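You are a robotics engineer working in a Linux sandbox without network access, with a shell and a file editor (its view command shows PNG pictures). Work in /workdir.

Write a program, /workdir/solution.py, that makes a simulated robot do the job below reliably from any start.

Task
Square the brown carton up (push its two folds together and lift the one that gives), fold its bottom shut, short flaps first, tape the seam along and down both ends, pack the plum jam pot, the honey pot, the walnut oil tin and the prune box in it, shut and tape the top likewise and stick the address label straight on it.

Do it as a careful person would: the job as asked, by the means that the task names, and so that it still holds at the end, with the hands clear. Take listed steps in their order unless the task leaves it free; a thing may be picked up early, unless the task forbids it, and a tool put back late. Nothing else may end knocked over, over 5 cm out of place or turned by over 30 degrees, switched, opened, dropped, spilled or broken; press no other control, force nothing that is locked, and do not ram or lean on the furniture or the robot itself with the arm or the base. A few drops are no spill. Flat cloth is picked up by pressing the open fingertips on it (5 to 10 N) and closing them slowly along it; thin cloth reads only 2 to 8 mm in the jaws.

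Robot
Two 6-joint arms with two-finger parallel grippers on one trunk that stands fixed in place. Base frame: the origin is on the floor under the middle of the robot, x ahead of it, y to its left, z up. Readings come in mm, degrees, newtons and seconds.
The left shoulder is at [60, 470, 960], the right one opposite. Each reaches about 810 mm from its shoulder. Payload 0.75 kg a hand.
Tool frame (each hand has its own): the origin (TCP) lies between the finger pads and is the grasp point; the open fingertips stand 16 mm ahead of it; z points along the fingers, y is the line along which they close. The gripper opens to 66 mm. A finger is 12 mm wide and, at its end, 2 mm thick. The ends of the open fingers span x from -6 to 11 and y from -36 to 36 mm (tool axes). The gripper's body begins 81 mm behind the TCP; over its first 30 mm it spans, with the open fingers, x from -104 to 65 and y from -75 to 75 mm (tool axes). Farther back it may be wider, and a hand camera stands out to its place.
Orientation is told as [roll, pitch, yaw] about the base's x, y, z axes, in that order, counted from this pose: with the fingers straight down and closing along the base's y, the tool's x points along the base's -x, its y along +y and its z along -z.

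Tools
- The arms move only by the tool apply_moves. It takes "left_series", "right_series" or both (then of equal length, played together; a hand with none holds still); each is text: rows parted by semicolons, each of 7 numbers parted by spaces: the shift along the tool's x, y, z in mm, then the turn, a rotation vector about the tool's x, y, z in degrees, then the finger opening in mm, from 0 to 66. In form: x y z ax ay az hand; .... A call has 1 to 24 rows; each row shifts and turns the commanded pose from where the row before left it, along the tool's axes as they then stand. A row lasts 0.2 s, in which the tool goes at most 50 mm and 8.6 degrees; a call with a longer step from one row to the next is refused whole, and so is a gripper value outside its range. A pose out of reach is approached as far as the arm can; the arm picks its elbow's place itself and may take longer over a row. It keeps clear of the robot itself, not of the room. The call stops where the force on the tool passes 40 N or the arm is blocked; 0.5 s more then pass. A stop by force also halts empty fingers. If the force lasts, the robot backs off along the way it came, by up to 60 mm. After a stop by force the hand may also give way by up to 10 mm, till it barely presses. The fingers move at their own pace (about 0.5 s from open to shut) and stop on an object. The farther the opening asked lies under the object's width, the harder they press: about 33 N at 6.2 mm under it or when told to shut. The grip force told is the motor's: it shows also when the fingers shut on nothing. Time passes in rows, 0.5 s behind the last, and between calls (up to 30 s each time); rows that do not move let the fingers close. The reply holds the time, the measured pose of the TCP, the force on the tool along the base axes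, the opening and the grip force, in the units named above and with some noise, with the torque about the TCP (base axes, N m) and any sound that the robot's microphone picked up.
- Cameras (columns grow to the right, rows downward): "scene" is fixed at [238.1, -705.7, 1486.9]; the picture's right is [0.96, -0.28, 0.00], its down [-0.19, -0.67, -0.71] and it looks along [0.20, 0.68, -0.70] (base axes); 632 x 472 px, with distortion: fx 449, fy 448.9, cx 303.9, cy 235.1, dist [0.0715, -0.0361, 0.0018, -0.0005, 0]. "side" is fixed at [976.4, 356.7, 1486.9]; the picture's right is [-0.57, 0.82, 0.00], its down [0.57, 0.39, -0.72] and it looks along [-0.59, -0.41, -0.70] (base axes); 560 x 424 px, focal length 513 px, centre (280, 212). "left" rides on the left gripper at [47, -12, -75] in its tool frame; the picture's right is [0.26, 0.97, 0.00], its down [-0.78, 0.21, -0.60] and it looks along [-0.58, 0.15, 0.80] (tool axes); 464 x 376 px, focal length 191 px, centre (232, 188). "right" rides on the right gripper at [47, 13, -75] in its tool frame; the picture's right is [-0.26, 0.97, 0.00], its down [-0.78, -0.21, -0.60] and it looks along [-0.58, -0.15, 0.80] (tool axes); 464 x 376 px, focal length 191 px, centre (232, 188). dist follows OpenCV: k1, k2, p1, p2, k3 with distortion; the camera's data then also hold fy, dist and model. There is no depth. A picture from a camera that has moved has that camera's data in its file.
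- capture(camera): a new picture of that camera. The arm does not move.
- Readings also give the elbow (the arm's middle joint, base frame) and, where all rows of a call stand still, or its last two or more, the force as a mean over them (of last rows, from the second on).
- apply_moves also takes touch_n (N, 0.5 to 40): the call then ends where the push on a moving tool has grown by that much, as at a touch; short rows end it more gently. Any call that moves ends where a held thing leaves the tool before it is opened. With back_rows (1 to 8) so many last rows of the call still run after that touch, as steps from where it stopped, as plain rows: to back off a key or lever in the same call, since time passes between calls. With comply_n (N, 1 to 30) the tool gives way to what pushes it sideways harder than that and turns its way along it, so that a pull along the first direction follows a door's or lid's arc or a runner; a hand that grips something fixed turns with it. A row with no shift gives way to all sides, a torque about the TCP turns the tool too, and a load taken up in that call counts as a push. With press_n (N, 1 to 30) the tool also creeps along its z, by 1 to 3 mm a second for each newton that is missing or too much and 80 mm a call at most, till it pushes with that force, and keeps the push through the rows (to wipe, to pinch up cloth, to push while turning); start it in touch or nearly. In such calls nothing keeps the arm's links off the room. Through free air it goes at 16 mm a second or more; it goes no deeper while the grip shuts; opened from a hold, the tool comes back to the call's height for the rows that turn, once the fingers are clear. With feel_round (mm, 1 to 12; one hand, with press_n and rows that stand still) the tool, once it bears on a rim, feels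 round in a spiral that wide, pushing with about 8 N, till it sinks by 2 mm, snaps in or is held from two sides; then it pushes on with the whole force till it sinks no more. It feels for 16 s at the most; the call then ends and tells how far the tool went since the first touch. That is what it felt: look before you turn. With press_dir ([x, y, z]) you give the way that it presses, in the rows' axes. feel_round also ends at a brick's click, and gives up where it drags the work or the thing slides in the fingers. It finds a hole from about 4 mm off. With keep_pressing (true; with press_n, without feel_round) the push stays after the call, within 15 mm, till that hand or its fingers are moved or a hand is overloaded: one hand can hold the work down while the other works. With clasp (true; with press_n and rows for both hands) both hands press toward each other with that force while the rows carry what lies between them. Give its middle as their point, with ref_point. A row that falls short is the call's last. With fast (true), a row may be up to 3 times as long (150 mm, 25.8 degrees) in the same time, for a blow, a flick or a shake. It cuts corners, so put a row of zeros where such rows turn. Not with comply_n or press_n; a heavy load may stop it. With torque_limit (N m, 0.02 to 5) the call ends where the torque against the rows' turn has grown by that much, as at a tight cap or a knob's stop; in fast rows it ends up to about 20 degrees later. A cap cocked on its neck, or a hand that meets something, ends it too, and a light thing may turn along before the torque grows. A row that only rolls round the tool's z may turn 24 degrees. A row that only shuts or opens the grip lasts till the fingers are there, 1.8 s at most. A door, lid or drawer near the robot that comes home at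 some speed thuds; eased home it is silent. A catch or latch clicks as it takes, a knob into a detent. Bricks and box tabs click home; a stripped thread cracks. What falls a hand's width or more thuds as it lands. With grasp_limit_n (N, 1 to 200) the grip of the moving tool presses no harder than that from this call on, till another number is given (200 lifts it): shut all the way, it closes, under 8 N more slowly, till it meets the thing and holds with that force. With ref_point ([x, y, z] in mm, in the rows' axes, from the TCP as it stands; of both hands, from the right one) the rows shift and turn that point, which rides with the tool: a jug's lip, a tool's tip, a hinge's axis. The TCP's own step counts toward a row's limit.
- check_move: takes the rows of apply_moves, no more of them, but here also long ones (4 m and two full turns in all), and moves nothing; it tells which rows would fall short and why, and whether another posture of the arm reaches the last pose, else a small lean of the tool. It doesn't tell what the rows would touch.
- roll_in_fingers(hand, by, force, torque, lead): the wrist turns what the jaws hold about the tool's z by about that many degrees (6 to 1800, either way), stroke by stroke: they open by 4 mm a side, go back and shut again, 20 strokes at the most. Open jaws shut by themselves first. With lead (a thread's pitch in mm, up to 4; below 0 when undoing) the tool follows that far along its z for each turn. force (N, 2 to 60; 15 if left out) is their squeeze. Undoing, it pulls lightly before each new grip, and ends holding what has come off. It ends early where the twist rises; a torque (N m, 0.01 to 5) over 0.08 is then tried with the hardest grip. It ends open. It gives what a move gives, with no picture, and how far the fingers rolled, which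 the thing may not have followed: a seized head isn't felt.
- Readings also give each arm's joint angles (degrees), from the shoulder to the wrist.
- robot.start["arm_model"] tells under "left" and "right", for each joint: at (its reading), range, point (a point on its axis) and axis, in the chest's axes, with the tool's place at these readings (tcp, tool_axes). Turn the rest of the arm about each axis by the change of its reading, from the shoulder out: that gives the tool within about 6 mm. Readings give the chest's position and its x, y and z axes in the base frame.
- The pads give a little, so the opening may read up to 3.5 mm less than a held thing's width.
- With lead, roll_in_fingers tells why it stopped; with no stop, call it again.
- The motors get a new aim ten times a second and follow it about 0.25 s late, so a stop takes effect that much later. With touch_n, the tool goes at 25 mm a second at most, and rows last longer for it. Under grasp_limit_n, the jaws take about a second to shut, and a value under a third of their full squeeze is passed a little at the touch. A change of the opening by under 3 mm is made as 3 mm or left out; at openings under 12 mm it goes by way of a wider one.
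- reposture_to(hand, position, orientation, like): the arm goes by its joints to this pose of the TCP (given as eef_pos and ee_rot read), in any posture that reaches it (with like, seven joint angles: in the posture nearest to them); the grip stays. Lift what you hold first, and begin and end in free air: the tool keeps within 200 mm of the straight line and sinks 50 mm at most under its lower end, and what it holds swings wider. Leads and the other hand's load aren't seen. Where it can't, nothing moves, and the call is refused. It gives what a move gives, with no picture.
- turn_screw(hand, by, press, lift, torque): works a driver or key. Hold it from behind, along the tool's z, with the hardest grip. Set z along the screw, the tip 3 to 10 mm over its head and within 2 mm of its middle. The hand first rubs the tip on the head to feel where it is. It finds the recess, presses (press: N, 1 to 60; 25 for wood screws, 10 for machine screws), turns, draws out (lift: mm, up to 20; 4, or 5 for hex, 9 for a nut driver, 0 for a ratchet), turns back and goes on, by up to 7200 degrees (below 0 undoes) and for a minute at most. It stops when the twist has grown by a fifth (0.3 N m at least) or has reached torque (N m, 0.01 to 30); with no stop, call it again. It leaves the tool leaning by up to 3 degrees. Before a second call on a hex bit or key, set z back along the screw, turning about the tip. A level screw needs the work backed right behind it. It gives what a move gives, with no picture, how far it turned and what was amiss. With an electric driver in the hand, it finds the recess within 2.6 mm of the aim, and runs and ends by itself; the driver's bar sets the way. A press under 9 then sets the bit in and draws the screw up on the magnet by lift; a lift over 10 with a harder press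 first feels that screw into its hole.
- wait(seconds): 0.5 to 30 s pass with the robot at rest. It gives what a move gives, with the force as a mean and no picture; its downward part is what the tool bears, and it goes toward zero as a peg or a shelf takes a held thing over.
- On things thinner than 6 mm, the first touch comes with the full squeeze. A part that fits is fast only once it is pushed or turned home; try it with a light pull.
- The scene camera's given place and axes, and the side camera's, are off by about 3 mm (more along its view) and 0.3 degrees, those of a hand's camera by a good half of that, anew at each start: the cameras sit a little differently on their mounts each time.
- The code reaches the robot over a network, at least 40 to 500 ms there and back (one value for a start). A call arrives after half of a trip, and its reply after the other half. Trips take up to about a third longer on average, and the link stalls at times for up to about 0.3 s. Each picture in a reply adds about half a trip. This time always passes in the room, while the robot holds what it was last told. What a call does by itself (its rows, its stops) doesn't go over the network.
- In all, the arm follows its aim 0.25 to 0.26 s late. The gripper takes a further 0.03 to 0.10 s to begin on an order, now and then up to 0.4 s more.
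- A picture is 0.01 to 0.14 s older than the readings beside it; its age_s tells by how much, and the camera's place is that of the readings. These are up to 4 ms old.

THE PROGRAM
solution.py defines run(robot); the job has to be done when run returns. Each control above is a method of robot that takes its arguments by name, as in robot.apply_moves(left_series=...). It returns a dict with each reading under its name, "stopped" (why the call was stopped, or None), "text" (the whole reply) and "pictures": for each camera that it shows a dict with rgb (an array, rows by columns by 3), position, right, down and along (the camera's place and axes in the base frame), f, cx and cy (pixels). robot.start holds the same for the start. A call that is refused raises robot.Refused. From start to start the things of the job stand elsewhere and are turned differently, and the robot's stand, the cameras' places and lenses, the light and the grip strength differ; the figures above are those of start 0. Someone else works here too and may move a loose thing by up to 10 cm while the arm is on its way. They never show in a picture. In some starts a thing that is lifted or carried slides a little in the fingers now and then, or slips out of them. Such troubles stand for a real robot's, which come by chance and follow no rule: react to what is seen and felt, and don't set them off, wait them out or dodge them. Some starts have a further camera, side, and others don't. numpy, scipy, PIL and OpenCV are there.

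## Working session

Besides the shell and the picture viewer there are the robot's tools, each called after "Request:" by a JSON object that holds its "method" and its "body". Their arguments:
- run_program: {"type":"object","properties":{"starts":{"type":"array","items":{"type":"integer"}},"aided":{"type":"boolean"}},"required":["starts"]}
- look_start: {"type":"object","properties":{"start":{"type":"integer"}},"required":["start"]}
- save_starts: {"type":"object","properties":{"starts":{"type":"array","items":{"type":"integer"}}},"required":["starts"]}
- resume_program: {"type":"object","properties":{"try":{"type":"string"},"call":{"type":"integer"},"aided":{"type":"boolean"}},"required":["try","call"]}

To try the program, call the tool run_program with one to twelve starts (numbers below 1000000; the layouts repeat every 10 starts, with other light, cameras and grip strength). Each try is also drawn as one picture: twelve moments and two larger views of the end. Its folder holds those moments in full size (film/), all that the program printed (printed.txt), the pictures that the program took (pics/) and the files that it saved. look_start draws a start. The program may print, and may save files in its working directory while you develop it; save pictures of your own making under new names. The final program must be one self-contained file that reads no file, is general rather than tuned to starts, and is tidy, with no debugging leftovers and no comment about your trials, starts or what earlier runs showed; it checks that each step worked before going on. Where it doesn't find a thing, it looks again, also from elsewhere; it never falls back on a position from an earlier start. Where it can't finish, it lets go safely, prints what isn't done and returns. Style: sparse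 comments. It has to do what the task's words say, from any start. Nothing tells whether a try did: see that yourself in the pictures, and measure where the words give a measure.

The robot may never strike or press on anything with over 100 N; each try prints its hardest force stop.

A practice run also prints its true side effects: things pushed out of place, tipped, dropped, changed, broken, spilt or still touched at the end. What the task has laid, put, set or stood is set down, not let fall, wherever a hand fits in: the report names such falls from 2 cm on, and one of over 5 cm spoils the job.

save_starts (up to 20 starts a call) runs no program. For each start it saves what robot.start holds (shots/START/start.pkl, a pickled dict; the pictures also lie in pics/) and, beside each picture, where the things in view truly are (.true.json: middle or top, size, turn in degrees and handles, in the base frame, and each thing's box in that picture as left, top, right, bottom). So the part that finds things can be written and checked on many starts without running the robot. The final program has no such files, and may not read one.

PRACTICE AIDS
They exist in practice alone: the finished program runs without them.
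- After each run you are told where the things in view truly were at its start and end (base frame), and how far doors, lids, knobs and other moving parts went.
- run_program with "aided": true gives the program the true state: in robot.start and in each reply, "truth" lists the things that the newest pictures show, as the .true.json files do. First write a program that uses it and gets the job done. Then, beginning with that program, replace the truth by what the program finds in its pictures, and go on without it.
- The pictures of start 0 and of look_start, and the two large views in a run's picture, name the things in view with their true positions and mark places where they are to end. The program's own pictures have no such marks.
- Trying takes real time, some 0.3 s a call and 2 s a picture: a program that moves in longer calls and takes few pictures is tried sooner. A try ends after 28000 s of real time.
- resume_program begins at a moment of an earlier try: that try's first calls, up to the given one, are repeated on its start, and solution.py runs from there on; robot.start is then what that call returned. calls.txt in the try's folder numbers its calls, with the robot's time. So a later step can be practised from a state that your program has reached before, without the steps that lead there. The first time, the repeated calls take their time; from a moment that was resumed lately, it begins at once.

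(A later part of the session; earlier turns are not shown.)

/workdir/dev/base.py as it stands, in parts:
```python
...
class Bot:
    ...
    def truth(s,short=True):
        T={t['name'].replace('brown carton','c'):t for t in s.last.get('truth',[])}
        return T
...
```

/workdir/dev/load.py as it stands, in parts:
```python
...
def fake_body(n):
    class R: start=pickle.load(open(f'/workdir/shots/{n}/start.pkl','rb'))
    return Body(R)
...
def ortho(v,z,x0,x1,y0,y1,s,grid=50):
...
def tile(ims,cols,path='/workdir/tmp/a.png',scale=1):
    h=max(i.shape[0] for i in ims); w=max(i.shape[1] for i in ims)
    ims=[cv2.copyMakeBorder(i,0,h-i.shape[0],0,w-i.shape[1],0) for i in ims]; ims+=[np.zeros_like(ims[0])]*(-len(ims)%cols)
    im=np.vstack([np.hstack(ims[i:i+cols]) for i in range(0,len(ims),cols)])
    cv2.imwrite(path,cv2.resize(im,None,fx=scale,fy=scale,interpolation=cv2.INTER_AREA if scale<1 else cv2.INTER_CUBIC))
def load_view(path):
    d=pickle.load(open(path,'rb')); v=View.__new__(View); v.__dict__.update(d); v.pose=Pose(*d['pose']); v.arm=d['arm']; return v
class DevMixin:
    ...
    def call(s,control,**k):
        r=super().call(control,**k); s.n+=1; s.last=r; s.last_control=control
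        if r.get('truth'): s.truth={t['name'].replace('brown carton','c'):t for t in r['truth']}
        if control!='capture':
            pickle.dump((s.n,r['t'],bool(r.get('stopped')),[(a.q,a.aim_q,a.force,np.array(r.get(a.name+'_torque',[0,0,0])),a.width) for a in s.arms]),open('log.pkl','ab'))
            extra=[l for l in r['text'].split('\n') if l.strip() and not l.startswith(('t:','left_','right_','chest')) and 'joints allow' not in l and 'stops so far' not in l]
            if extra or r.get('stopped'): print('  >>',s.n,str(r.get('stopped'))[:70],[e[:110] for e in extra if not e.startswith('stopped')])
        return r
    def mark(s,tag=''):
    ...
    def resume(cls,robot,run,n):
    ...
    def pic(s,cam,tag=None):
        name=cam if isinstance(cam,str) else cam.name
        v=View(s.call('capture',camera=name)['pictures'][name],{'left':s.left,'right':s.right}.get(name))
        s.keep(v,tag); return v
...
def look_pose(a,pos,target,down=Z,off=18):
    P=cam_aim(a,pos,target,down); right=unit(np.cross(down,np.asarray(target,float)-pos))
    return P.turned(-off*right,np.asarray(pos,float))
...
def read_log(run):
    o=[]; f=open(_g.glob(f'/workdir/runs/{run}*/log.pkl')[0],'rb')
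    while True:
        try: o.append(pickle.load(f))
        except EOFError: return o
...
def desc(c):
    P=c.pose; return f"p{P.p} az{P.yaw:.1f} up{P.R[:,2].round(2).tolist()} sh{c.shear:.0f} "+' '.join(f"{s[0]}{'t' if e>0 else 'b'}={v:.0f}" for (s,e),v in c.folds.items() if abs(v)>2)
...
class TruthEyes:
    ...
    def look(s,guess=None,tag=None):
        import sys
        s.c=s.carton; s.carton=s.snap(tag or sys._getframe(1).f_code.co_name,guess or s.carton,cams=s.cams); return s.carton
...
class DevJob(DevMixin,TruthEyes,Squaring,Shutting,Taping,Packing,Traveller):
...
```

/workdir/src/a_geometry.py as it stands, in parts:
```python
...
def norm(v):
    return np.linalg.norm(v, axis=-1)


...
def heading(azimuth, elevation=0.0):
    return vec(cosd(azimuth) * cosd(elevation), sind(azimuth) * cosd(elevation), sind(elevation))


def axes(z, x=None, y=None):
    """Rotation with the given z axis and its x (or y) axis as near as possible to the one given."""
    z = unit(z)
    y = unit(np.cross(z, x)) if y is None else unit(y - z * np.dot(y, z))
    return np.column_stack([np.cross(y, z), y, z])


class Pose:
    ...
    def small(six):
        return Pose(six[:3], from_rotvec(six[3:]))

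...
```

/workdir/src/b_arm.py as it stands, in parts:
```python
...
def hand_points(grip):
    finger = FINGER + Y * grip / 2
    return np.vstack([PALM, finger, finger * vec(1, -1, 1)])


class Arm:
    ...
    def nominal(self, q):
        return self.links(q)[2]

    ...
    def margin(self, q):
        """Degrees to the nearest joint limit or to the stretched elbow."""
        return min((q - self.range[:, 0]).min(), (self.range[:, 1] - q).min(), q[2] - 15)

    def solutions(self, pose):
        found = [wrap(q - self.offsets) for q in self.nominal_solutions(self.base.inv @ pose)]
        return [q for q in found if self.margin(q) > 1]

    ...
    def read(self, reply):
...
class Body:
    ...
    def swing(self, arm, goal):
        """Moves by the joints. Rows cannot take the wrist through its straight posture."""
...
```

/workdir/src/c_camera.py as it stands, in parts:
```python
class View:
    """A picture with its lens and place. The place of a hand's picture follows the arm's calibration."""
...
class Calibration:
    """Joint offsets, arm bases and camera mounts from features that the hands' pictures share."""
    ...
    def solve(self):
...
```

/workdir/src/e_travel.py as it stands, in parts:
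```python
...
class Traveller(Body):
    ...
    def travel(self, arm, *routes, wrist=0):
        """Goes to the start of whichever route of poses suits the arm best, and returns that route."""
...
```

```bash
cd /workdir; cat > tmp/design.py <<'E'
exec(open('/workdir/dev/load.py').read())
b=fake_body(3); L,R=b.arms; rng=np.random.default_rng(0)
st=pickle.load(open('shots/3/start.pkl','rb'))
on={a.name:View(st['pictures'][a.name],a).on_tool for a in b.arms}
pts=np.c_[rng.uniform(310,760,90),rng.uniform(-450,450,90),np.full(90,740.)]
pts=np.vstack([pts,np.c_[rng.uniform(340,560,12),rng.uniform(220,380,12),rng.uniform(750,800,12)],np.c_[rng.uniform(400,500,12),rng.uniform(-400,-320,12),np.full(12,815.)]])
u=rng.uniform(0,1,25); pts=np.vstack([pts,np.c_[660+130*u,rng.uniform(-370,50,25),760+330*u]])
def cam(a,q,v):
    base=Pose(a.shoulder)@Pose.small(v[6:12])@Pose(-a.shoulder)
    return base@a.nominal(q+v[:6])@Pose.small(v[12:])
def obs(a,q):
    def pr(v,P):
        l=(cam(a,q,v)@on[a.name]).inv@P; return l[:,:2]/np.maximum(l[:,2:],1),l
    uv,l=pr(np.zeros(18),pts); ok=(l[:,2]>80)&(abs(uv[:,0])<1.15)&(uv[:,1]>-0.95)&(uv[:,1]<0.55)&(norm(l)<520)
    Jc=np.stack([(pr(0.01*e,pts)[0]-uv)/0.01 for e in np.eye(18)],-1); Jp=np.stack([(pr(np.zeros(18),pts+0.01*e)[0]-uv)/0.01 for e in np.eye(3)],-1)
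    w=ok/0.008
    J=np.zeros((len(pts),2,36)); J[:,:,18*(a is R):18*(a is R)+18]=Jc; J*=w[:,None,None]; Jp=Jp*w[:,None,None]
    return np.einsum('nia,nib->ab',J,J),np.einsum('nia,nib->nab',J,Jp),np.einsum('nia,nib->nab',Jp,Jp)
cands=[]
while len(cands)<350:
    p=vec(rng.uniform(330,580),rng.uniform(-40,380),rng.uniform(920,1040))
    P=Pose(p,axes(heading(rng.uniform(-180,180),-rng.uniform(35,90)),x=heading(rng.uniform(0,360))))
    W=P@hand_points(66)
    if (P@on['left']).R[2,2]>-0.5 or W[:,0].max()>630 or W[:,2].min()<900: continue
    for q in L.solutions(P):
        if q[4]>22 and q[2]>58 and L.margin(q)>15 and abs(q[3])<100 and abs(q[5])<150:
            q=np.round(q); a,c=obs(L,q),obs(R,q); cands.append((q,[x+y for x,y in zip(a,c)]))
job=[]
for run in('066','075'):
    for n,t,s,arms in read_log(run)[::8]:
        for k,(a,x) in enumerate(zip(b.arms,arms)):
            f=lambda v:np.r_[cam(a,x[0],np.r_[v[:12],np.zeros(6)])@TIP,cam(a,x[0],v)@on[a.name]@vec(0,0,200)]
            J=np.zeros((6,36)); J[:,18*k:18*k+18]=np.stack([(f(0.01*e)-f(np.zeros(18)))/0.01 for e in np.eye(18)],-1); job.append(J)
job=np.vstack(job)
# remove rigid gauge
Q=job.T@job/len(job)
def cost(S):
    A,B,C=S; Ci=np.linalg.inv(C+1e-6*np.eye(3)); N=A-np.einsum('nab,nbc,ndc->ad',B,Ci,B,optimize=True)+np.diag((Calibration.SPREAD*np.r_[np.ones(6),np.full(6,.3),np.ones(6),np.ones(18)])**-2.0)
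    return np.sqrt(np.trace(Q@np.linalg.inv(N)))
sel=list(range(10)); tot=lambda s:[sum(cands[i][1][k] for i in s) for k in range(3)]
print('random',cost(tot(sel)),cost(tot(range(10,20))),cost(tot(range(100))))
for it in range(2):
    for k in range(10):
        rest=tot(sel[:k]+sel[k+1:]); c=[cost([x+y for x,y in zip(rest,cands[i][1])]) if i not in sel[:k]+sel[k+1:] else 99 for i in range(len(cands))]; sel[k]=int(np.argmin(c))
    print(min(c))
qs=[cands[i][0] for i in sel]
import itertools
d=lambda a,b:np.abs((a-b)/(4,4,4,6,6,7)).max()
best=None
for _ in range(20000):
    o=rng.permutation(10); c=sum(d(qs[i],qs[j]) for i,j in zip(o,o[1:]))+d(vec(30,15,75,0,90,30),qs[o[0]])
    if best is None or c<best[0]: best=c,o
print(best[0])
for i in best[1]:
    P=L.nominal(qs[i]); C=P@on['left']; print(qs[i].astype(int).tolist(),P.p,'cam',C.p,'looks',C.p+C.R[:,2]*(740-C.p[2])/C.R[2,2])
E
time python tmp/design.py
```

```text
random 2.2734778546647947 2.2568425964128793 1.8588905504668891
1.9761819022619744
1.9701269181266519
97.30952380952381
[-5, 1, 118, 41, 67, -44] [397.4 378.4 954.3] cam [ 345.   427.3 1008.5] looks [646.1 183.1 740. ]
[21, 16, 85, 27, 51, -130] [ 530.9  213.7 1015. ] cam [ 536.1  288.5 1064.6] looks [ 471.4 -264.9  740. ]
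[53, -12, 132, -68, 45, -104] [376.2 268.1 999.4] cam [ 342.8  260.1 1082.5] looks [453.2 292.1 740. ]
[61, 18, 88, -47, 52, -53] [ 415.9   65.5 1007.1] cam [ 381.6  115.4 1073.6] looks [ 535.3 -163.3  740. ]
[64, 36, 69, -53, 76, -74] [431.9  60.8 964.9] cam [ 396.8   67.3 1047.5] looks [509.   27.7 740. ]
[68, 9, 95, -41, 70, -13] [ 334.9  118.5 1020.4] cam [ 278.8  160.1 1077.1] looks [ 627.5 -136.1  740. ]
[49, 37, 63, 6, 95, -2] [354.  100.1 919.8] cam [ 335.5  118.8 1005.8] looks [410.5  50.6 740. ]
[35, 31, 63, 11, 50, 81] [ 553.2   89.  1006.7] cam [ 499.3   82.9 1078.5] looks [760.1 142.1 740. ]
[44, 36, 69, 35, 32, 118] [489.4 -29.1 962.5] cam [ 477.3   -4.6 1048.2] looks [510.  -71.8 740. ]
[30, 35, 63, -9, 85, 78] [515.4 243.1 932.8] cam [489.3 189.1 999.8] looks [604.6 430.2 740. ]
real	0m6.995s
user	0m7.064s
sys	0m0.088s
```

```bash
cd /workdir; cat > solution.py <<'E'
exec(open('/workdir/dev/load.py').read())
SURVEY = np.array([[-5, 1, 118, 41, 67, -44], [21, 16, 85, 27, 51, -130], [53, -12, 132, -68, 45, -104], [61, 18, 88, -47, 52, -53],
                   [64, 36, 69, -53, 76, -74], [68, 9, 95, -41, 70, -13], [49, 37, 63, 6, 95, -2], [35, 31, 63, 11, 50, 81],
                   [44, 36, 69, 35, 32, 118], [30, 35, 63, -9, 85, 78]], float)
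class D(DevMixin,Traveller):
    def keep(s,v,tag=None):
        pickle.dump(dict(rgb=v.rgb,lens=v.lens,dist=v.dist,pose=(v.pose.p,v.pose.R),arm=v.arm and v.arm.name,truth=s.truth,q=getattr(v,'q',None),on_tool=v.arm and (v.on_tool.p,v.on_tool.R),qs=[a.q for a in s.arms],tools=[(a.pose.p,a.pose.R,a.width) for a in s.arms]),open(f'v{s.n:04d}{"_"+tag if tag else ""}.pkl','wb'))
def run(robot):
    b=D(robot); L,R=b.arms; views=[]; t0=time.time()
    b.swing(R,SURVEY[0])
    for a in b.arms:
        for q in SURVEY:
            if not b.swing(a,q): print('stop')
            b.call('wait',seconds=0.5); views.append(b.pic(a,'cal'))
        b.swing(a,SURVEY[0])
    if type(robot).__name__!='Fake':
        t=time.process_time(); c=Calibration(b.arms,views); print('good',c.solve(),len(c.i),'cpu',time.process_time()-t); pickle.dump(c.values,open('cal.pkl','wb'))
    for cam in robot.start['pictures']:
        if cam in('scene','side'): b.pic(cam,'fix')
    b.things={'goods':[(Pose((450,310,770)),vec(130,100,32))],'gun':[(Pose((690,211,769)),vec(73,154,29))],'feeder':[(Pose((460,-360,778)),vec(120,90,38))]}
    for a,pos,tg in ((L,(390,300,1030),(450,300,770)),(L,(560,200,1020),(690,190,770)),(L,(370,70,1050),(440,-20,740)),(R,(370,-120,1050),(440,-50,740)),(R,(380,-350,1030),(450,-360,815))):
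        b.travel(a,*[look_pose(a,vec(*pos),vec(*tg),down=heading(k),off=10) for k in (0,40,-40,90,-90,180)]); b.call('wait',seconds=0.5); b.pic(a,'look')
        if tg[0]==440 and a is L: b.pic('scene','fix'); b.swing(a,SURVEY[0])
    b.mark('end'); print('real',time.time()-t0)
E
python dev/dry.py 3 -a; python dev/dry.py 7 -a
```

```text
step               calls  q2 L,R  margin   |q4|   gap  furniture
run                 55    41   63   23   31   32   32  296   77   77 <<
mark                 1   118   96   59   45   67   81  617   77   77 
dry ok 56 calls
step               calls  q2 L,R  margin   |q4|   gap  furniture
run                 55    41   63   23   31   32   32  296   77   77 <<
mark                 1   118   96   59   45   67   81  617   77   77 
dry ok 56 calls
```

```bash
cd /workdir; sed -i 's/(560,200,1020)/(520,200,1010)/' solution.py; python dev/dry.py 3 -a
```

```text
step               calls  q2 L,R  margin   |q4|   gap  furniture
run                 55    63   63   31   31   32   32  296   77   77 
mark                 1   118   96   59   45   67   81  617   77   77 
dry ok 56 calls
```

Request:
{"method": "run_program", "body": {"starts": [0,2,5,6,7,8], "aided": true}}

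```text
start 0: the program ran to its end; ended at 160 s after 84 calls; force stops 0; side effects: none; picture: runs/076_start0/film.png
truly, at the start (base frame, mm): brown carton middle [469.0, 26.0, 742.0], turned -91.0 degrees; plum jam pot middle [469.0, 216.0, 771.0], turned -115.0 degrees; brown carton inside top [424.0, 26.0, 818.0], turned -91.0 degrees; honey pot middle [355.0, 342.0, 771.0], turned 12.0 degrees; walnut oil tin middle [372.0, 255.0, 770.0], turned -86.0 degrees; prune box middle [448.0, 350.0, 760.0], turned 174.0 degrees; address label middle [397.0, -390.0, 815.0], turned -80.0 degrees; brown carton back bottom flap middle [378.0, -123.0, 751.0], turned to 0.0 degrees (shut 90.0, open 0.0); brown carton front bottom flap middle [380.0, 27.0, 742.0], turned to 0.0 degrees (shut 90.0, open 0.0); brown carton right bottom flap middle [382.0, -159.0, 744.0], turned to -0.0 degrees (shut 90.0, open 0.0); brown carton left bottom flap middle [384.0, 62.0, 748.0], turned to 0.0 degrees (shut 90.0, open 0.0); brown carton back wall middle [467.0, -124.0, 751.0], turned to 178.0 degrees (shut 90.0, open 0.0); brown carton left wall middle [469.0, 61.0, 748.0], turned to 2.0 degrees (shut 90.0, open 0.0); brown carton right wall middle [467.0, -160.0, 744.0], turned to 2.0 degrees (shut 90.0, open 0.0); red tape gun middle [702.0, 214.0, 769.0], turned -85.0 degrees; brown carton left top flap middle [554.0, 60.0, 748.0], turned to 0.0 degrees (shut 90.0, open 0.0)
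truly, at the end (base frame, mm): brown carton middle [469.0, 26.0, 742.0], turned -91.0 degrees; plum jam pot middle [469.0, 216.0, 771.0], turned -115.0 degrees; brown carton inside top [424.0, 26.0, 818.0], turned -91.0 degrees; honey pot middle [355.0, 342.0, 771.0], turned 12.0 degrees; walnut oil tin middle [372.0, 255.0, 770.0], turned -86.0 degrees; prune box middle [448.0, 350.0, 760.0], turned 174.0 degrees; address label middle [397.0, -390.0, 815.0], turned -80.0 degrees; label feeder middle [422.0, -386.0, 777.0], turned -80.0 degrees; wide iron stand middle [405.0, -525.0, 770.0], turned -90.0 degrees; brown carton right bottom flap middle [382.0, -159.0, 744.0], turned to -0.0 degrees (shut 90.0, open 0.0); brown carton right wall middle [467.0, -160.0, 744.0], turned to 2.0 degrees (shut 90.0, open 0.0); brown carton back bottom flap middle [378.0, -123.0, 751.0], turned to 0.0 degrees (shut 90.0, open 0.0); brown carton back wall middle [467.0, -124.0, 751.0], turned to 178.0 degrees (shut 90.0, open 0.0); brown carton right top flap middle [552.0, -160.0, 744.0], turned to -0.0 degrees (shut 90.0, open 0.0); copper boiler middle [605.0, -525.0, 778.0], turned -90.0 degrees; brown carton back top flap middle [556.0, -125.0, 751.0], turned to 0.0 degrees (shut 90.0, open 0.0)
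truly, parts that move: brown carton back bottom flap turns from 90 (shut) to 0 (open) degrees: 0 at the start, 0 to 0 on the way, 0 at the end; brown carton front bottom flap turns from 90 (shut) to 0 (open) degrees: 0 at the start, 0 to 0 on the way, 0 at the end; brown carton right bottom flap turns from 90 (shut) to 0 (open) degrees: -0 at the start, -0 to -0 on the way, -0 at the end; brown carton left bottom flap turns from 90 (shut) to 0 (open) degrees: 0 at the start, 0 to 0 on the way, 0 at the end; brown carton back wall turns from 90 (shut) to 0 (open) degrees: 178 at the start, 178 to 178 on the way, 178 at the end; brown carton left wall turns from 90 (shut) to 0 (open) degrees: 2 at the start, 2 to 2 on the way, 2 at the end; brown carton right wall turns from 90 (shut) to 0 (open) degrees: 2 at the start, 2 to 2 on the way, 2 at the end; brown carton left top flap turns from 90 (shut) to 0 (open) degrees: 0 at the start, 0 to 0 on the way, 0 at the end
good 0.5981630309988519 4355 cpu 6.195350619999999
MARK end 84
real 188.918790102005

start 2: the program ran to its end; ended at 150 s after 84 calls; force stops 0; side effects: none; picture: runs/076_start2/film.png
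truly, at the start (base frame, mm): brown carton middle [473.0, 35.0, 742.0], turned -90.0 degrees; plum jam pot middle [564.0, 254.0, 771.0], turned 180.0 degrees; brown carton inside top [428.0, 35.0, 818.0], turned -90.0 degrees; honey pot middle [377.0, 349.0, 771.0], turned -55.0 degrees; walnut oil tin middle [460.0, 241.0, 770.0], turned -15.0 degrees; prune box middle [555.0, 368.0, 760.0], turned 44.0 degrees; address label middle [410.0, -340.0, 815.0], turned -90.0 degrees; brown carton back bottom flap middle [384.0, -115.0, 751.0], turned to 0.0 degrees (shut 90.0, open 0.0); brown carton right bottom flap middle [388.0, -150.0, 744.0], turned to -0.0 degrees (shut 90.0, open 0.0); brown carton front bottom flap middle [384.0, 35.0, 742.0], turned to 0.0 degrees (shut 90.0, open 0.0); brown carton back wall middle [473.0, -115.0, 751.0], turned to 178.0 degrees (shut 90.0, open 0.0); brown carton left bottom flap middle [388.0, 70.0, 748.0], turned to 0.0 degrees (shut 90.0, open 0.0); brown carton right wall middle [473.0, -150.0, 744.0], turned to 2.0 degrees (shut 90.0, open 0.0); brown carton left wall middle [473.0, 70.0, 748.0], turned to 2.0 degrees (shut 90.0, open 0.0); brown carton back top flap middle [562.0, -115.0, 751.0], turned to 0.0 degrees (shut 90.0, open 0.0); brown carton right top flap middle [558.0, -150.0, 744.0], turned to -0.0 degrees (shut 90.0, open 0.0)
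truly, at the end (base frame, mm): brown carton middle [473.0, 35.0, 742.0], turned -90.0 degrees; plum jam pot middle [564.0, 254.0, 771.0], turned 180.0 degrees; brown carton inside top [428.0, 35.0, 818.0], turned -90.0 degrees; honey pot middle [377.0, 349.0, 771.0], turned -55.0 degrees; walnut oil tin middle [460.0, 241.0, 770.0], turned -15.0 degrees; prune box middle [555.0, 368.0, 760.0], turned 44.0 degrees; address label middle [410.0, -340.0, 815.0], turned -90.0 degrees; label feeder middle [436.0, -340.0, 777.0], turned -90.0 degrees; wide iron stand middle [405.0, -525.0, 770.0], turned -90.0 degrees; brown carton right bottom flap middle [388.0, -150.0, 744.0], turned to -0.0 degrees (shut 90.0, open 0.0); brown carton back bottom flap middle [384.0, -115.0, 751.0], turned to 0.0 degrees (shut 90.0, open 0.0); copper boiler middle [605.0, -525.0, 778.0], turned -90.0 degrees; brown carton back wall middle [473.0, -115.0, 751.0], turned to 178.0 degrees (shut 90.0, open 0.0); brown carton right top flap middle [558.0, -150.0, 744.0], turned to -0.0 degrees (shut 90.0, open 0.0); lavender basket middle [470.0, -632.0, 769.0], turned -90.0 degrees; spirit burner middle [380.0, -635.0, 762.0], turned -90.0 degrees
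truly, parts that move: brown carton back bottom flap turns from 90 (shut) to 0 (open) degrees: 0 at the start, 0 to 0 on the way, 0 at the end; brown carton right bottom flap turns from 90 (shut) to 0 (open) degrees: -0 at the start, -0 to -0 on the way, -0 at the end; brown carton front bottom flap turns from 90 (shut) to 0 (open) degrees: 0 at the start, 0 to 0 on the way, 0 at the end; brown carton back wall turns from 90 (shut) to 0 (open) degrees: 178 at the start, 178 to 178 on the way, 178 at the end; brown carton left bottom flap turns from 90 (shut) to 0 (open) degrees: 0 at the start, 0 to 0 on the way, 0 at the end; brown carton right wall turns from 90 (shut) to 0 (open) degrees: 2 at the start, 2 to 2 on the way, 2 at the end; brown carton left wall turns from 90 (shut) to 0 (open) degrees: 2 at the start, 2 to 2 on the way, 2 at the end; brown carton back top flap turns from 90 (shut) to 0 (open) degrees: 0 at the start, 0 to 0 on the way, 0 at the end
good 0.5888011840157868 4054 cpu 5.967921521
MARK end 84
real 178.02915596961975

start 5: the program ran to its end; ended at 146 s after 84 calls; force stops 0; side effects: none; picture: runs/076_start5/film.png
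truly, at the start (base frame, mm): brown carton middle [432.0, 32.0, 742.0], turned -95.0 degrees; plum jam pot middle [418.0, 238.0, 771.0], turned 26.0 degrees; brown carton inside top [387.0, 36.0, 818.0], turned -95.0 degrees; honey pot middle [361.0, 328.0, 771.0], turned -90.0 degrees; walnut oil tin middle [554.0, 285.0, 770.0], turned -103.0 degrees; prune box middle [463.0, 385.0, 760.0], turned 128.0 degrees; address label middle [432.0, -349.0, 815.0], turned -84.0 degrees; brown carton back bottom flap middle [330.0, -109.0, 751.0], turned to 0.0 degrees (shut 90.0, open 0.0); brown carton back wall middle [418.0, -117.0, 751.0], turned to 178.0 degrees (shut 90.0, open 0.0); brown carton front bottom flap middle [343.0, 40.0, 742.0], turned to 0.0 degrees (shut 90.0, open 0.0); brown carton right bottom flap middle [330.0, -145.0, 744.0], turned to -0.0 degrees (shut 90.0, open 0.0); brown carton left bottom flap middle [350.0, 75.0, 748.0], turned to 0.0 degrees (shut 90.0, open 0.0); brown carton right wall middle [415.0, -152.0, 744.0], turned to 2.0 degrees (shut 90.0, open 0.0); brown carton left wall middle [435.0, 67.0, 748.0], turned to 2.0 degrees (shut 90.0, open 0.0); brown carton back top flap middle [507.0, -125.0, 751.0], turned to 0.0 degrees (shut 90.0, open 0.0); brown carton front top flap middle [520.0, 24.0, 742.0], turned to 0.0 degrees (shut 90.0, open 0.0)
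truly, at the end (base frame, mm): plum jam pot middle [418.0, 238.0, 771.0], turned 26.0 degrees; brown carton inside top [387.0, 36.0, 818.0], turned -95.0 degrees; honey pot middle [361.0, 328.0, 771.0], turned -90.0 degrees; walnut oil tin middle [554.0, 285.0, 770.0], turned -103.0 degrees; prune box middle [463.0, 385.0, 760.0], turned 128.0 degrees; address label middle [432.0, -349.0, 815.0], turned -84.0 degrees; label feeder middle [458.0, -346.0, 777.0], turned -84.0 degrees; wide iron stand middle [405.0, -525.0, 770.0], turned -90.0 degrees; brown carton right wall middle [415.0, -152.0, 744.0], turned to 2.0 degrees (shut 90.0, open 0.0); brown carton right top flap middle [500.0, -160.0, 744.0], turned to -0.0 degrees (shut 90.0, open 0.0); brown carton right bottom flap middle [330.0, -145.0, 744.0], turned to -0.0 degrees (shut 90.0, open 0.0); copper boiler middle [605.0, -525.0, 778.0], turned -90.0 degrees; brown carton back wall middle [418.0, -117.0, 751.0], turned to 178.0 degrees (shut 90.0, open 0.0); brown carton back top flap middle [507.0, -125.0, 751.0], turned to 0.0 degrees (shut 90.0, open 0.0); brown carton back bottom flap middle [330.0, -109.0, 751.0], turned to 0.0 degrees (shut 90.0, open 0.0); lavender basket middle [470.0, -632.0, 769.0], turned -90.0 degrees
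truly, parts that move: brown carton back bottom flap turns from 90 (shut) to 0 (open) degrees: 0 at the start, 0 to 0 on the way, 0 at the end; brown carton back wall turns from 90 (shut) to 0 (open) degrees: 178 at the start, 178 to 178 on the way, 178 at the end; brown carton front bottom flap turns from 90 (shut) to 0 (open) degrees: 0 at the start, 0 to 0 on the way, 0 at the end; brown carton right bottom flap turns from 90 (shut) to 0 (open) degrees: -0 at the start, -0 to -0 on the way, -0 at the end; brown carton left bottom flap turns from 90 (shut) to 0 (open) degrees: 0 at the start, 0 to 0 on the way, 0 at the end; brown carton right wall turns from 90 (shut) to 0 (open) degrees: 2 at the start, 2 to 2 on the way, 2 at the end; brown carton left wall turns from 90 (shut) to 0 (open) degrees: 2 at the start, 2 to 2 on the way, 2 at the end; brown carton back top flap turns from 90 (shut) to 0 (open) degrees: 0 at the start, 0 to 0 on the way, 0 at the end
good 0.5338937093275488 3688 cpu 6.265346301
MARK end 84
real 172.95924878120422

start 6: the program ran to its end; ended at 135 s after 84 calls; force stops 0; side effects: none; picture: runs/076_start6/film.png
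truly, at the start (base frame, mm): brown carton middle [437.0, 58.0, 742.0], turned -84.0 degrees; plum jam pot middle [438.0, 317.0, 771.0], turned -175.0 degrees; brown carton inside top [392.0, 54.0, 818.0], turned -84.0 degrees; honey pot middle [326.0, 291.0, 771.0], turned -158.0 degrees; walnut oil tin middle [502.0, 234.0, 770.0], turned -131.0 degrees; prune box middle [528.0, 382.0, 760.0], turned 49.0 degrees; address label middle [413.0, -366.0, 815.0], turned -73.0 degrees; brown carton back bottom flap middle [364.0, -100.0, 751.0], turned to 0.0 degrees (shut 90.0, open 0.0); brown carton right bottom flap middle [372.0, -135.0, 744.0], turned to -0.0 degrees (shut 90.0, open 0.0); brown carton back wall middle [453.0, -91.0, 751.0], turned to 178.0 degrees (shut 90.0, open 0.0); brown carton front bottom flap middle [348.0, 49.0, 742.0], turned to 0.0 degrees (shut 90.0, open 0.0); brown carton right wall middle [457.0, -126.0, 744.0], turned to 2.0 degrees (shut 90.0, open 0.0); brown carton left bottom flap middle [348.0, 84.0, 748.0], turned to 0.0 degrees (shut 90.0, open 0.0); brown carton left wall middle [433.0, 93.0, 748.0], turned to 2.0 degrees (shut 90.0, open 0.0); brown carton back top flap middle [541.0, -81.0, 751.0], turned to 0.0 degrees (shut 90.0, open 0.0); brown carton right top flap middle [541.0, -116.0, 744.0], turned to -0.0 degrees (shut 90.0, open 0.0)
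truly, at the end (base frame, mm): brown carton middle [437.0, 58.0, 742.0], turned -84.0 degrees; plum jam pot middle [438.0, 317.0, 771.0], turned -175.0 degrees; brown carton inside top [392.0, 54.0, 818.0], turned -84.0 degrees; honey pot middle [326.0, 291.0, 771.0], turned -158.0 degrees; walnut oil tin middle [502.0, 234.0, 770.0], turned -131.0 degrees; prune box middle [528.0, 382.0, 760.0], turned 49.0 degrees; address label middle [413.0, -366.0, 815.0], turned -73.0 degrees; label feeder middle [438.0, -358.0, 777.0], turned -73.0 degrees; wide iron stand middle [405.0, -525.0, 770.0], turned -90.0 degrees; brown carton right bottom flap middle [372.0, -135.0, 744.0], turned to -0.0 degrees (shut 90.0, open 0.0); copper boiler middle [605.0, -525.0, 778.0], turned -90.0 degrees; brown carton right wall middle [457.0, -126.0, 744.0], turned to 2.0 degrees (shut 90.0, open 0.0); brown carton back bottom flap middle [364.0, -100.0, 751.0], turned to 0.0 degrees (shut 90.0, open 0.0); brown carton back wall middle [453.0, -91.0, 751.0], turned to 178.0 degrees (shut 90.0, open 0.0); lavender basket middle [470.0, -632.0, 769.0], turned -90.0 degrees; spirit burner middle [380.0, -635.0, 762.0], turned -90.0 degrees
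truly, parts that move: brown carton back bottom flap turns from 90 (shut) to 0 (open) degrees: 0 at the start, 0 to 0 on the way, 0 at the end; brown carton right bottom flap turns from 90 (shut) to 0 (open) degrees: -0 at the start, -0 to -0 on the way, -0 at the end; brown carton back wall turns from 90 (shut) to 0 (open) degrees: 178 at the start, 178 to 178 on the way, 178 at the end; brown carton front bottom flap turns from 90 (shut) to 0 (open) degrees: 0 at the start, 0 to 0 on the way, 0 at the end; brown carton right wall turns from 90 (shut) to 0 (open) degrees: 2 at the start, 2 to 2 on the way, 2 at the end; brown carton left bottom flap turns from 90 (shut) to 0 (open) degrees: 0 at the start, 0 to 0 on the way, 0 at the end; brown carton left wall turns from 90 (shut) to 0 (open) degrees: 2 at the start, 2 to 2 on the way, 2 at the end; brown carton back top flap turns from 90 (shut) to 0 (open) degrees: 0 at the start, 0 to 0 on the way, 0 at the end
good 0.5944426066821039 3023 cpu 5.476284631
MARK end 84
real 156.38521265983582

start 7: the program ran to its end; ended at 133 s after 84 calls; force stops 0; side effects: none; picture: runs/076_start7/film.png
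truly, at the start (base frame, mm): brown carton middle [475.0, -4.0, 742.0], turned -83.0 degrees; plum jam pot middle [358.0, 233.0, 771.0], turned -127.0 degrees; brown carton inside top [431.0, -9.0, 818.0], turned -83.0 degrees; honey pot middle [412.0, 340.0, 771.0], turned 138.0 degrees; walnut oil tin middle [478.0, 235.0, 770.0], turned -14.0 degrees; prune box middle [559.0, 338.0, 760.0], turned -125.0 degrees; address label middle [496.0, -357.0, 815.0], turned -87.0 degrees; brown carton back bottom flap middle [404.0, -163.0, 751.0], turned to 0.0 degrees (shut 90.0, open 0.0); brown carton front bottom flap middle [387.0, -15.0, 742.0], turned to 0.0 degrees (shut 90.0, open 0.0); brown carton left bottom flap middle [386.0, 21.0, 748.0], turned to 0.0 degrees (shut 90.0, open 0.0); brown carton right bottom flap middle [413.0, -198.0, 744.0], turned to -0.0 degrees (shut 90.0, open 0.0); brown carton back wall middle [493.0, -153.0, 751.0], turned to 178.0 degrees (shut 90.0, open 0.0); brown carton left wall middle [471.0, 31.0, 748.0], turned to 2.0 degrees (shut 90.0, open 0.0); brown carton right wall middle [497.0, -188.0, 744.0], turned to 2.0 degrees (shut 90.0, open 0.0); brown carton left top flap middle [555.0, 41.0, 748.0], turned to 0.0 degrees (shut 90.0, open 0.0); brown carton back top flap middle [581.0, -142.0, 751.0], turned to 0.0 degrees (shut 90.0, open 0.0)
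truly, at the end (base frame, mm): brown carton middle [475.0, -4.0, 742.0], turned -83.0 degrees; plum jam pot middle [358.0, 233.0, 771.0], turned -127.0 degrees; brown carton inside top [431.0, -9.0, 818.0], turned -83.0 degrees; honey pot middle [412.0, 340.0, 771.0], turned 138.0 degrees; walnut oil tin middle [478.0, 235.0, 770.0], turned -14.0 degrees; prune box middle [559.0, 338.0, 760.0], turned -125.0 degrees; address label middle [496.0, -357.0, 815.0], turned -87.0 degrees; label feeder middle [522.0, -356.0, 777.0], turned -87.0 degrees; wide iron stand middle [405.0, -525.0, 770.0], turned -90.0 degrees; brown carton right bottom flap middle [413.0, -198.0, 744.0], turned to -0.0 degrees (shut 90.0, open 0.0); brown carton back bottom flap middle [404.0, -163.0, 751.0], turned to 0.0 degrees (shut 90.0, open 0.0); brown carton right wall middle [497.0, -188.0, 744.0], turned to 2.0 degrees (shut 90.0, open 0.0); brown carton back wall middle [493.0, -153.0, 751.0], turned to 178.0 degrees (shut 90.0, open 0.0); copper boiler middle [605.0, -525.0, 778.0], turned -90.0 degrees; brown carton right top flap middle [581.0, -178.0, 744.0], turned to -0.0 degrees (shut 90.0, open 0.0); brown carton back top flap middle [581.0, -142.0, 751.0], turned to 0.0 degrees (shut 90.0, open 0.0)
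truly, parts that move: brown carton back bottom flap turns from 90 (shut) to 0 (open) degrees: 0 at the start, 0 to 0 on the way, 0 at the end; brown carton front bottom flap turns from 90 (shut) to 0 (open) degrees: 0 at the start, 0 to 0 on the way, 0 at the end; brown carton left bottom flap turns from 90 (shut) to 0 (open) degrees: 0 at the start, 0 to 0 on the way, 0 at the end; brown carton right bottom flap turns from 90 (shut) to 0 (open) degrees: -0 at the start, -0 to -0 on the way, -0 at the end; brown carton back wall turns from 90 (shut) to 0 (open) degrees: 178 at the start, 178 to 178 on the way, 178 at the end; brown carton left wall turns from 90 (shut) to 0 (open) degrees: 2 at the start, 2 to 2 on the way, 2 at the end; brown carton right wall turns from 90 (shut) to 0 (open) degrees: 2 at the start, 2 to 2 on the way, 2 at the end; brown carton left top flap turns from 90 (shut) to 0 (open) degrees: 0 at the start, 0 to 0 on the way, 0 at the end
good 0.5636975660279648 3862 cpu 6.203017431
MARK end 84
real 168.03693628311157

start 8: the program ran to its end; ended at 132 s after 84 calls; force stops 0; side effects: none; picture: runs/076_start8/film.png
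truly, at the start (base frame, mm): brown carton middle [411.0, 33.0, 742.0], turned -90.0 degrees; plum jam pot middle [374.0, 249.0, 771.0], turned 139.0 degrees; brown carton inside top [367.0, 33.0, 818.0], turned -90.0 degrees; honey pot middle [379.0, 347.0, 771.0], turned -51.0 degrees; walnut oil tin middle [469.0, 249.0, 770.0], turned 35.0 degrees; prune box middle [576.0, 292.0, 760.0], turned 17.0 degrees; address label middle [518.0, -339.0, 815.0], turned -107.0 degrees; brown carton back bottom flap middle [323.0, -117.0, 751.0], turned to 0.0 degrees (shut 90.0, open 0.0); brown carton back wall middle [412.0, -116.0, 751.0], turned to 178.0 degrees (shut 90.0, open 0.0); brown carton front bottom flap middle [323.0, 33.0, 742.0], turned to 0.0 degrees (shut 90.0, open 0.0); brown carton left bottom flap middle [326.0, 68.0, 748.0], turned to 0.0 degrees (shut 90.0, open 0.0); brown carton left wall middle [411.0, 69.0, 748.0], turned to 2.0 degrees (shut 90.0, open 0.0); brown carton back top flap middle [501.0, -116.0, 751.0], turned to 0.0 degrees (shut 90.0, open 0.0); brown carton front top flap middle [500.0, 34.0, 742.0], turned to 0.0 degrees (shut 90.0, open 0.0); brown carton left top flap middle [496.0, 69.0, 748.0], turned to 0.0 degrees (shut 90.0, open 0.0); label feeder middle [543.0, -347.0, 777.0], turned -107.0 degrees
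truly, at the end (base frame, mm): brown carton middle [411.0, 33.0, 742.0], turned -90.0 degrees; plum jam pot middle [374.0, 249.0, 771.0], turned 139.0 degrees; brown carton inside top [367.0, 33.0, 818.0], turned -90.0 degrees; honey pot middle [379.0, 347.0, 771.0], turned -51.0 degrees; walnut oil tin middle [469.0, 249.0, 770.0], turned 35.0 degrees; prune box middle [576.0, 292.0, 760.0], turned 17.0 degrees; address label middle [518.0, -339.0, 815.0], turned -107.0 degrees; label feeder middle [543.0, -347.0, 777.0], turned -107.0 degrees; wide iron stand middle [405.0, -525.0, 770.0], turned -90.0 degrees; brown carton right wall middle [412.0, -152.0, 744.0], turned to 2.0 degrees (shut 90.0, open 0.0); brown carton right bottom flap middle [328.0, -152.0, 744.0], turned to -0.0 degrees (shut 90.0, open 0.0); brown carton back wall middle [412.0, -116.0, 751.0], turned to 178.0 degrees (shut 90.0, open 0.0); copper boiler middle [605.0, -525.0, 778.0], turned -90.0 degrees; brown carton back bottom flap middle [323.0, -117.0, 751.0], turned to 0.0 degrees (shut 90.0, open 0.0); brown carton back top flap middle [501.0, -116.0, 751.0], turned to 0.0 degrees (shut 90.0, open 0.0); lavender basket middle [470.0, -632.0, 769.0], turned -90.0 degrees
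truly, parts that move: brown carton back bottom flap turns from 90 (shut) to 0 (open) degrees: 0 at the start, 0 to 0 on the way, 0 at the end; brown carton back wall turns from 90 (shut) to 0 (open) degrees: 178 at the start, 178 to 178 on the way, 178 at the end; brown carton front bottom flap turns from 90 (shut) to 0 (open) degrees: 0 at the start, 0 to 0 on the way, 0 at the end; brown carton left bottom flap turns from 90 (shut) to 0 (open) degrees: 0 at the start, 0 to 0 on the way, 0 at the end; brown carton left wall turns from 90 (shut) to 0 (open) degrees: 2 at the start, 2 to 2 on the way, 2 at the end; brown carton back top flap turns from 90 (shut) to 0 (open) degrees: 0 at the start, 0 to 0 on the way, 0 at the end; brown carton front top flap turns from 90 (shut) to 0 (open) degrees: 0 at the start, 0 to 0 on the way, 0 at the end; brown carton left top flap turns from 90 (shut) to 0 (open) degrees: 0 at the start, 0 to 0 on the way, 0 at the end
good 0.5903083700440529 4540 cpu 6.455352178
MARK end 84
real 161.5573070049286
```

```bash
cd /workdir; for d in runs/076*; do ls -l --time-style=full-iso $d/v*.pkl | sed -n '1p;$p' | awk '{print $7,$9}'; done
```

```text
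02:46:50.366137017 runs/076_start0/v0004_cal.pkl
02:49:48.643414001 runs/076_start0/v0083_look.pkl
02:46:50.716070987 runs/076_start2/v0004_cal.pkl
02:49:37.442412339 runs/076_start2/v0083_look.pkl
02:47:16.919982594 runs/076_start5/v0004_cal.pkl
02:49:59.728548150 runs/076_start5/v0083_look.pkl
02:47:15.101381199 runs/076_start6/v0004_cal.pkl
02:49:42.336904810 runs/076_start6/v0083_look.pkl
02:46:52.440819241 runs/076_start7/v0004_cal.pkl
02:49:28.161108091 runs/076_start7/v0083_look.pkl
02:46:50.581973231 runs/076_start8/v0004_cal.pkl
02:49:21.512975566 runs/076_start8/v0083_look.pkl
```

```bash
cd /workdir
cat > tmp/t.py <<'E'
exec(open('/workdir/dev/load.py').read())
ims=[]
for n in (0,6,8):
    for p in sorted(_g.glob(f'runs/076_start{n}/v*look.pkl')):
        ims.append(load_view(p).rgb[:,:,::-1].copy())
ims=[ims[5*k+j] for j in (0,1,2,4) for k in range(3)]
tile(ims,3,scale=1)
E
python tmp/t.py
```

```text
(no output)
```

View /workdir/tmp/a.png

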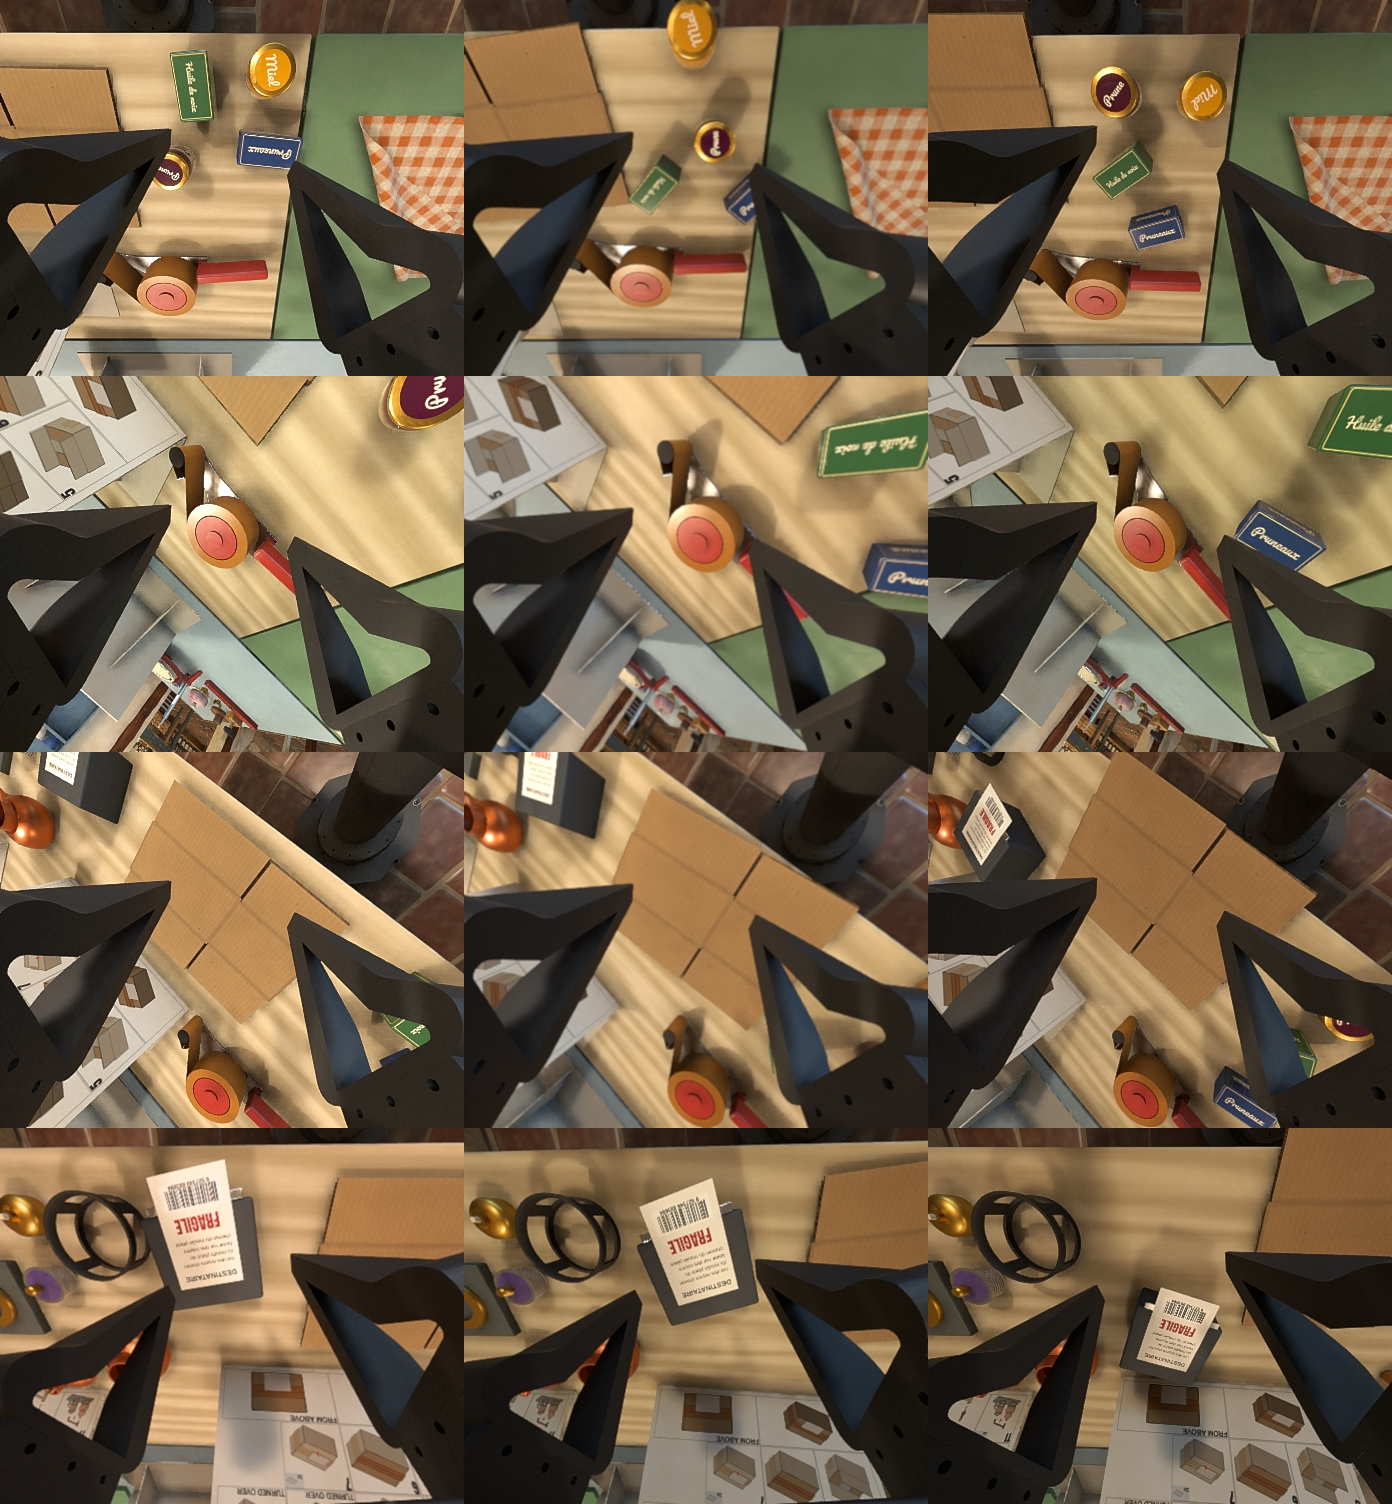

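```bash
cd /workdir; cat > tmp/t.py <<'E'
exec(open('/workdir/dev/load.py').read())
v=load_view('runs/076_start0/v0083_look.pkl')
for n,t in v.truth.items():
    if 'label' in n: print(t)
v=load_view('runs/076_start0/v0068_look.pkl') if os.path.exists('runs/076_start0/v0068_look.pkl') else load_view(sorted(_g.glob('runs/076_start0/v*look.pkl'))[0])
for n,t in v.truth.items():
    if any(k in n for k in('pot','tin','box','gun')) or n=='c inside': print(t)
b=DevJob.resume(None,'075_start3',577); print(desc(b.carton),b.label.p,b.label.yaw,b.left.pose.p,b.right.pose.p,b.right.q,b.left.q)
ims=[]
for n in (0,8):
    v=load_view(sorted(_g.glob(f'runs/076_start{n}/v*look.pkl'))[-1]); t=v.truth['address label']; x,y=t['centre'][:2]
    ims.append(ortho(v,815,x-90,x+90,y-80,y+80,4,grid=20))
tile(ims,2)
E
python tmp/t.py
```

```text
{'name': 'address label', 'centre': [397.0, -390.0, 815.0], 'size': [76.0, 114.0, 0.0], 'yaw': -80.0, 'tilt': 0, 'foot_top_z': [814.0, 816.0]}
{'name': 'label feeder', 'centre': [422.0, -386.0, 777.0], 'size': [120.0, 118.0, 75.0], 'yaw': -80.0, 'tilt': 0, 'foot_top_z': [740.0, 815.0]}
{'name': 'plum jam pot', 'centre': [469.0, 216.0, 771.0], 'size': [52.0, 52.0, 62.0], 'yaw': -115.0, 'tilt': 0, 'foot_top_z': [740.0, 802.0]}
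{'name': 'brown carton inside', 'top': [424.0, 26.0, 818.0], 'size': [208.0, 138.0], 'yaw': -91.0}
{'name': 'honey pot', 'centre': [355.0, 342.0, 771.0], 'size': [52.0, 52.0, 62.0], 'yaw': 12.0, 'tilt': 0, 'foot_top_z': [740.0, 802.0]}
{'name': 'walnut oil tin', 'centre': [372.0, 255.0, 770.0], 'size': [40.0, 70.0, 60.0], 'yaw': -86.0, 'tilt': 0, 'foot_top_z': [740.0, 800.0]}
{'name': 'prune box', 'centre': [448.0, 350.0, 760.0], 'size': [45.0, 85.0, 40.0], 'yaw': 174.0, 'tilt': 0, 'foot_top_z': [740.0, 780.0]}
p[393.7  -1.  792.3] az44.9 up[0.0, -0.0, 1.0] sh87 ft=90 fb=90 bt=90 bb=90 lt=90 lb=90 rt=90 rb=90 [ 410. -340.  815.] 0.0 [632.1 305.5 831.2] [ 378.7 -141.7  913. ] [ 39.4   6.7 125.9  84.8  14.6 -96.6] [ 4.4 54.9 55.6 42.8 69.8 75.7]
```

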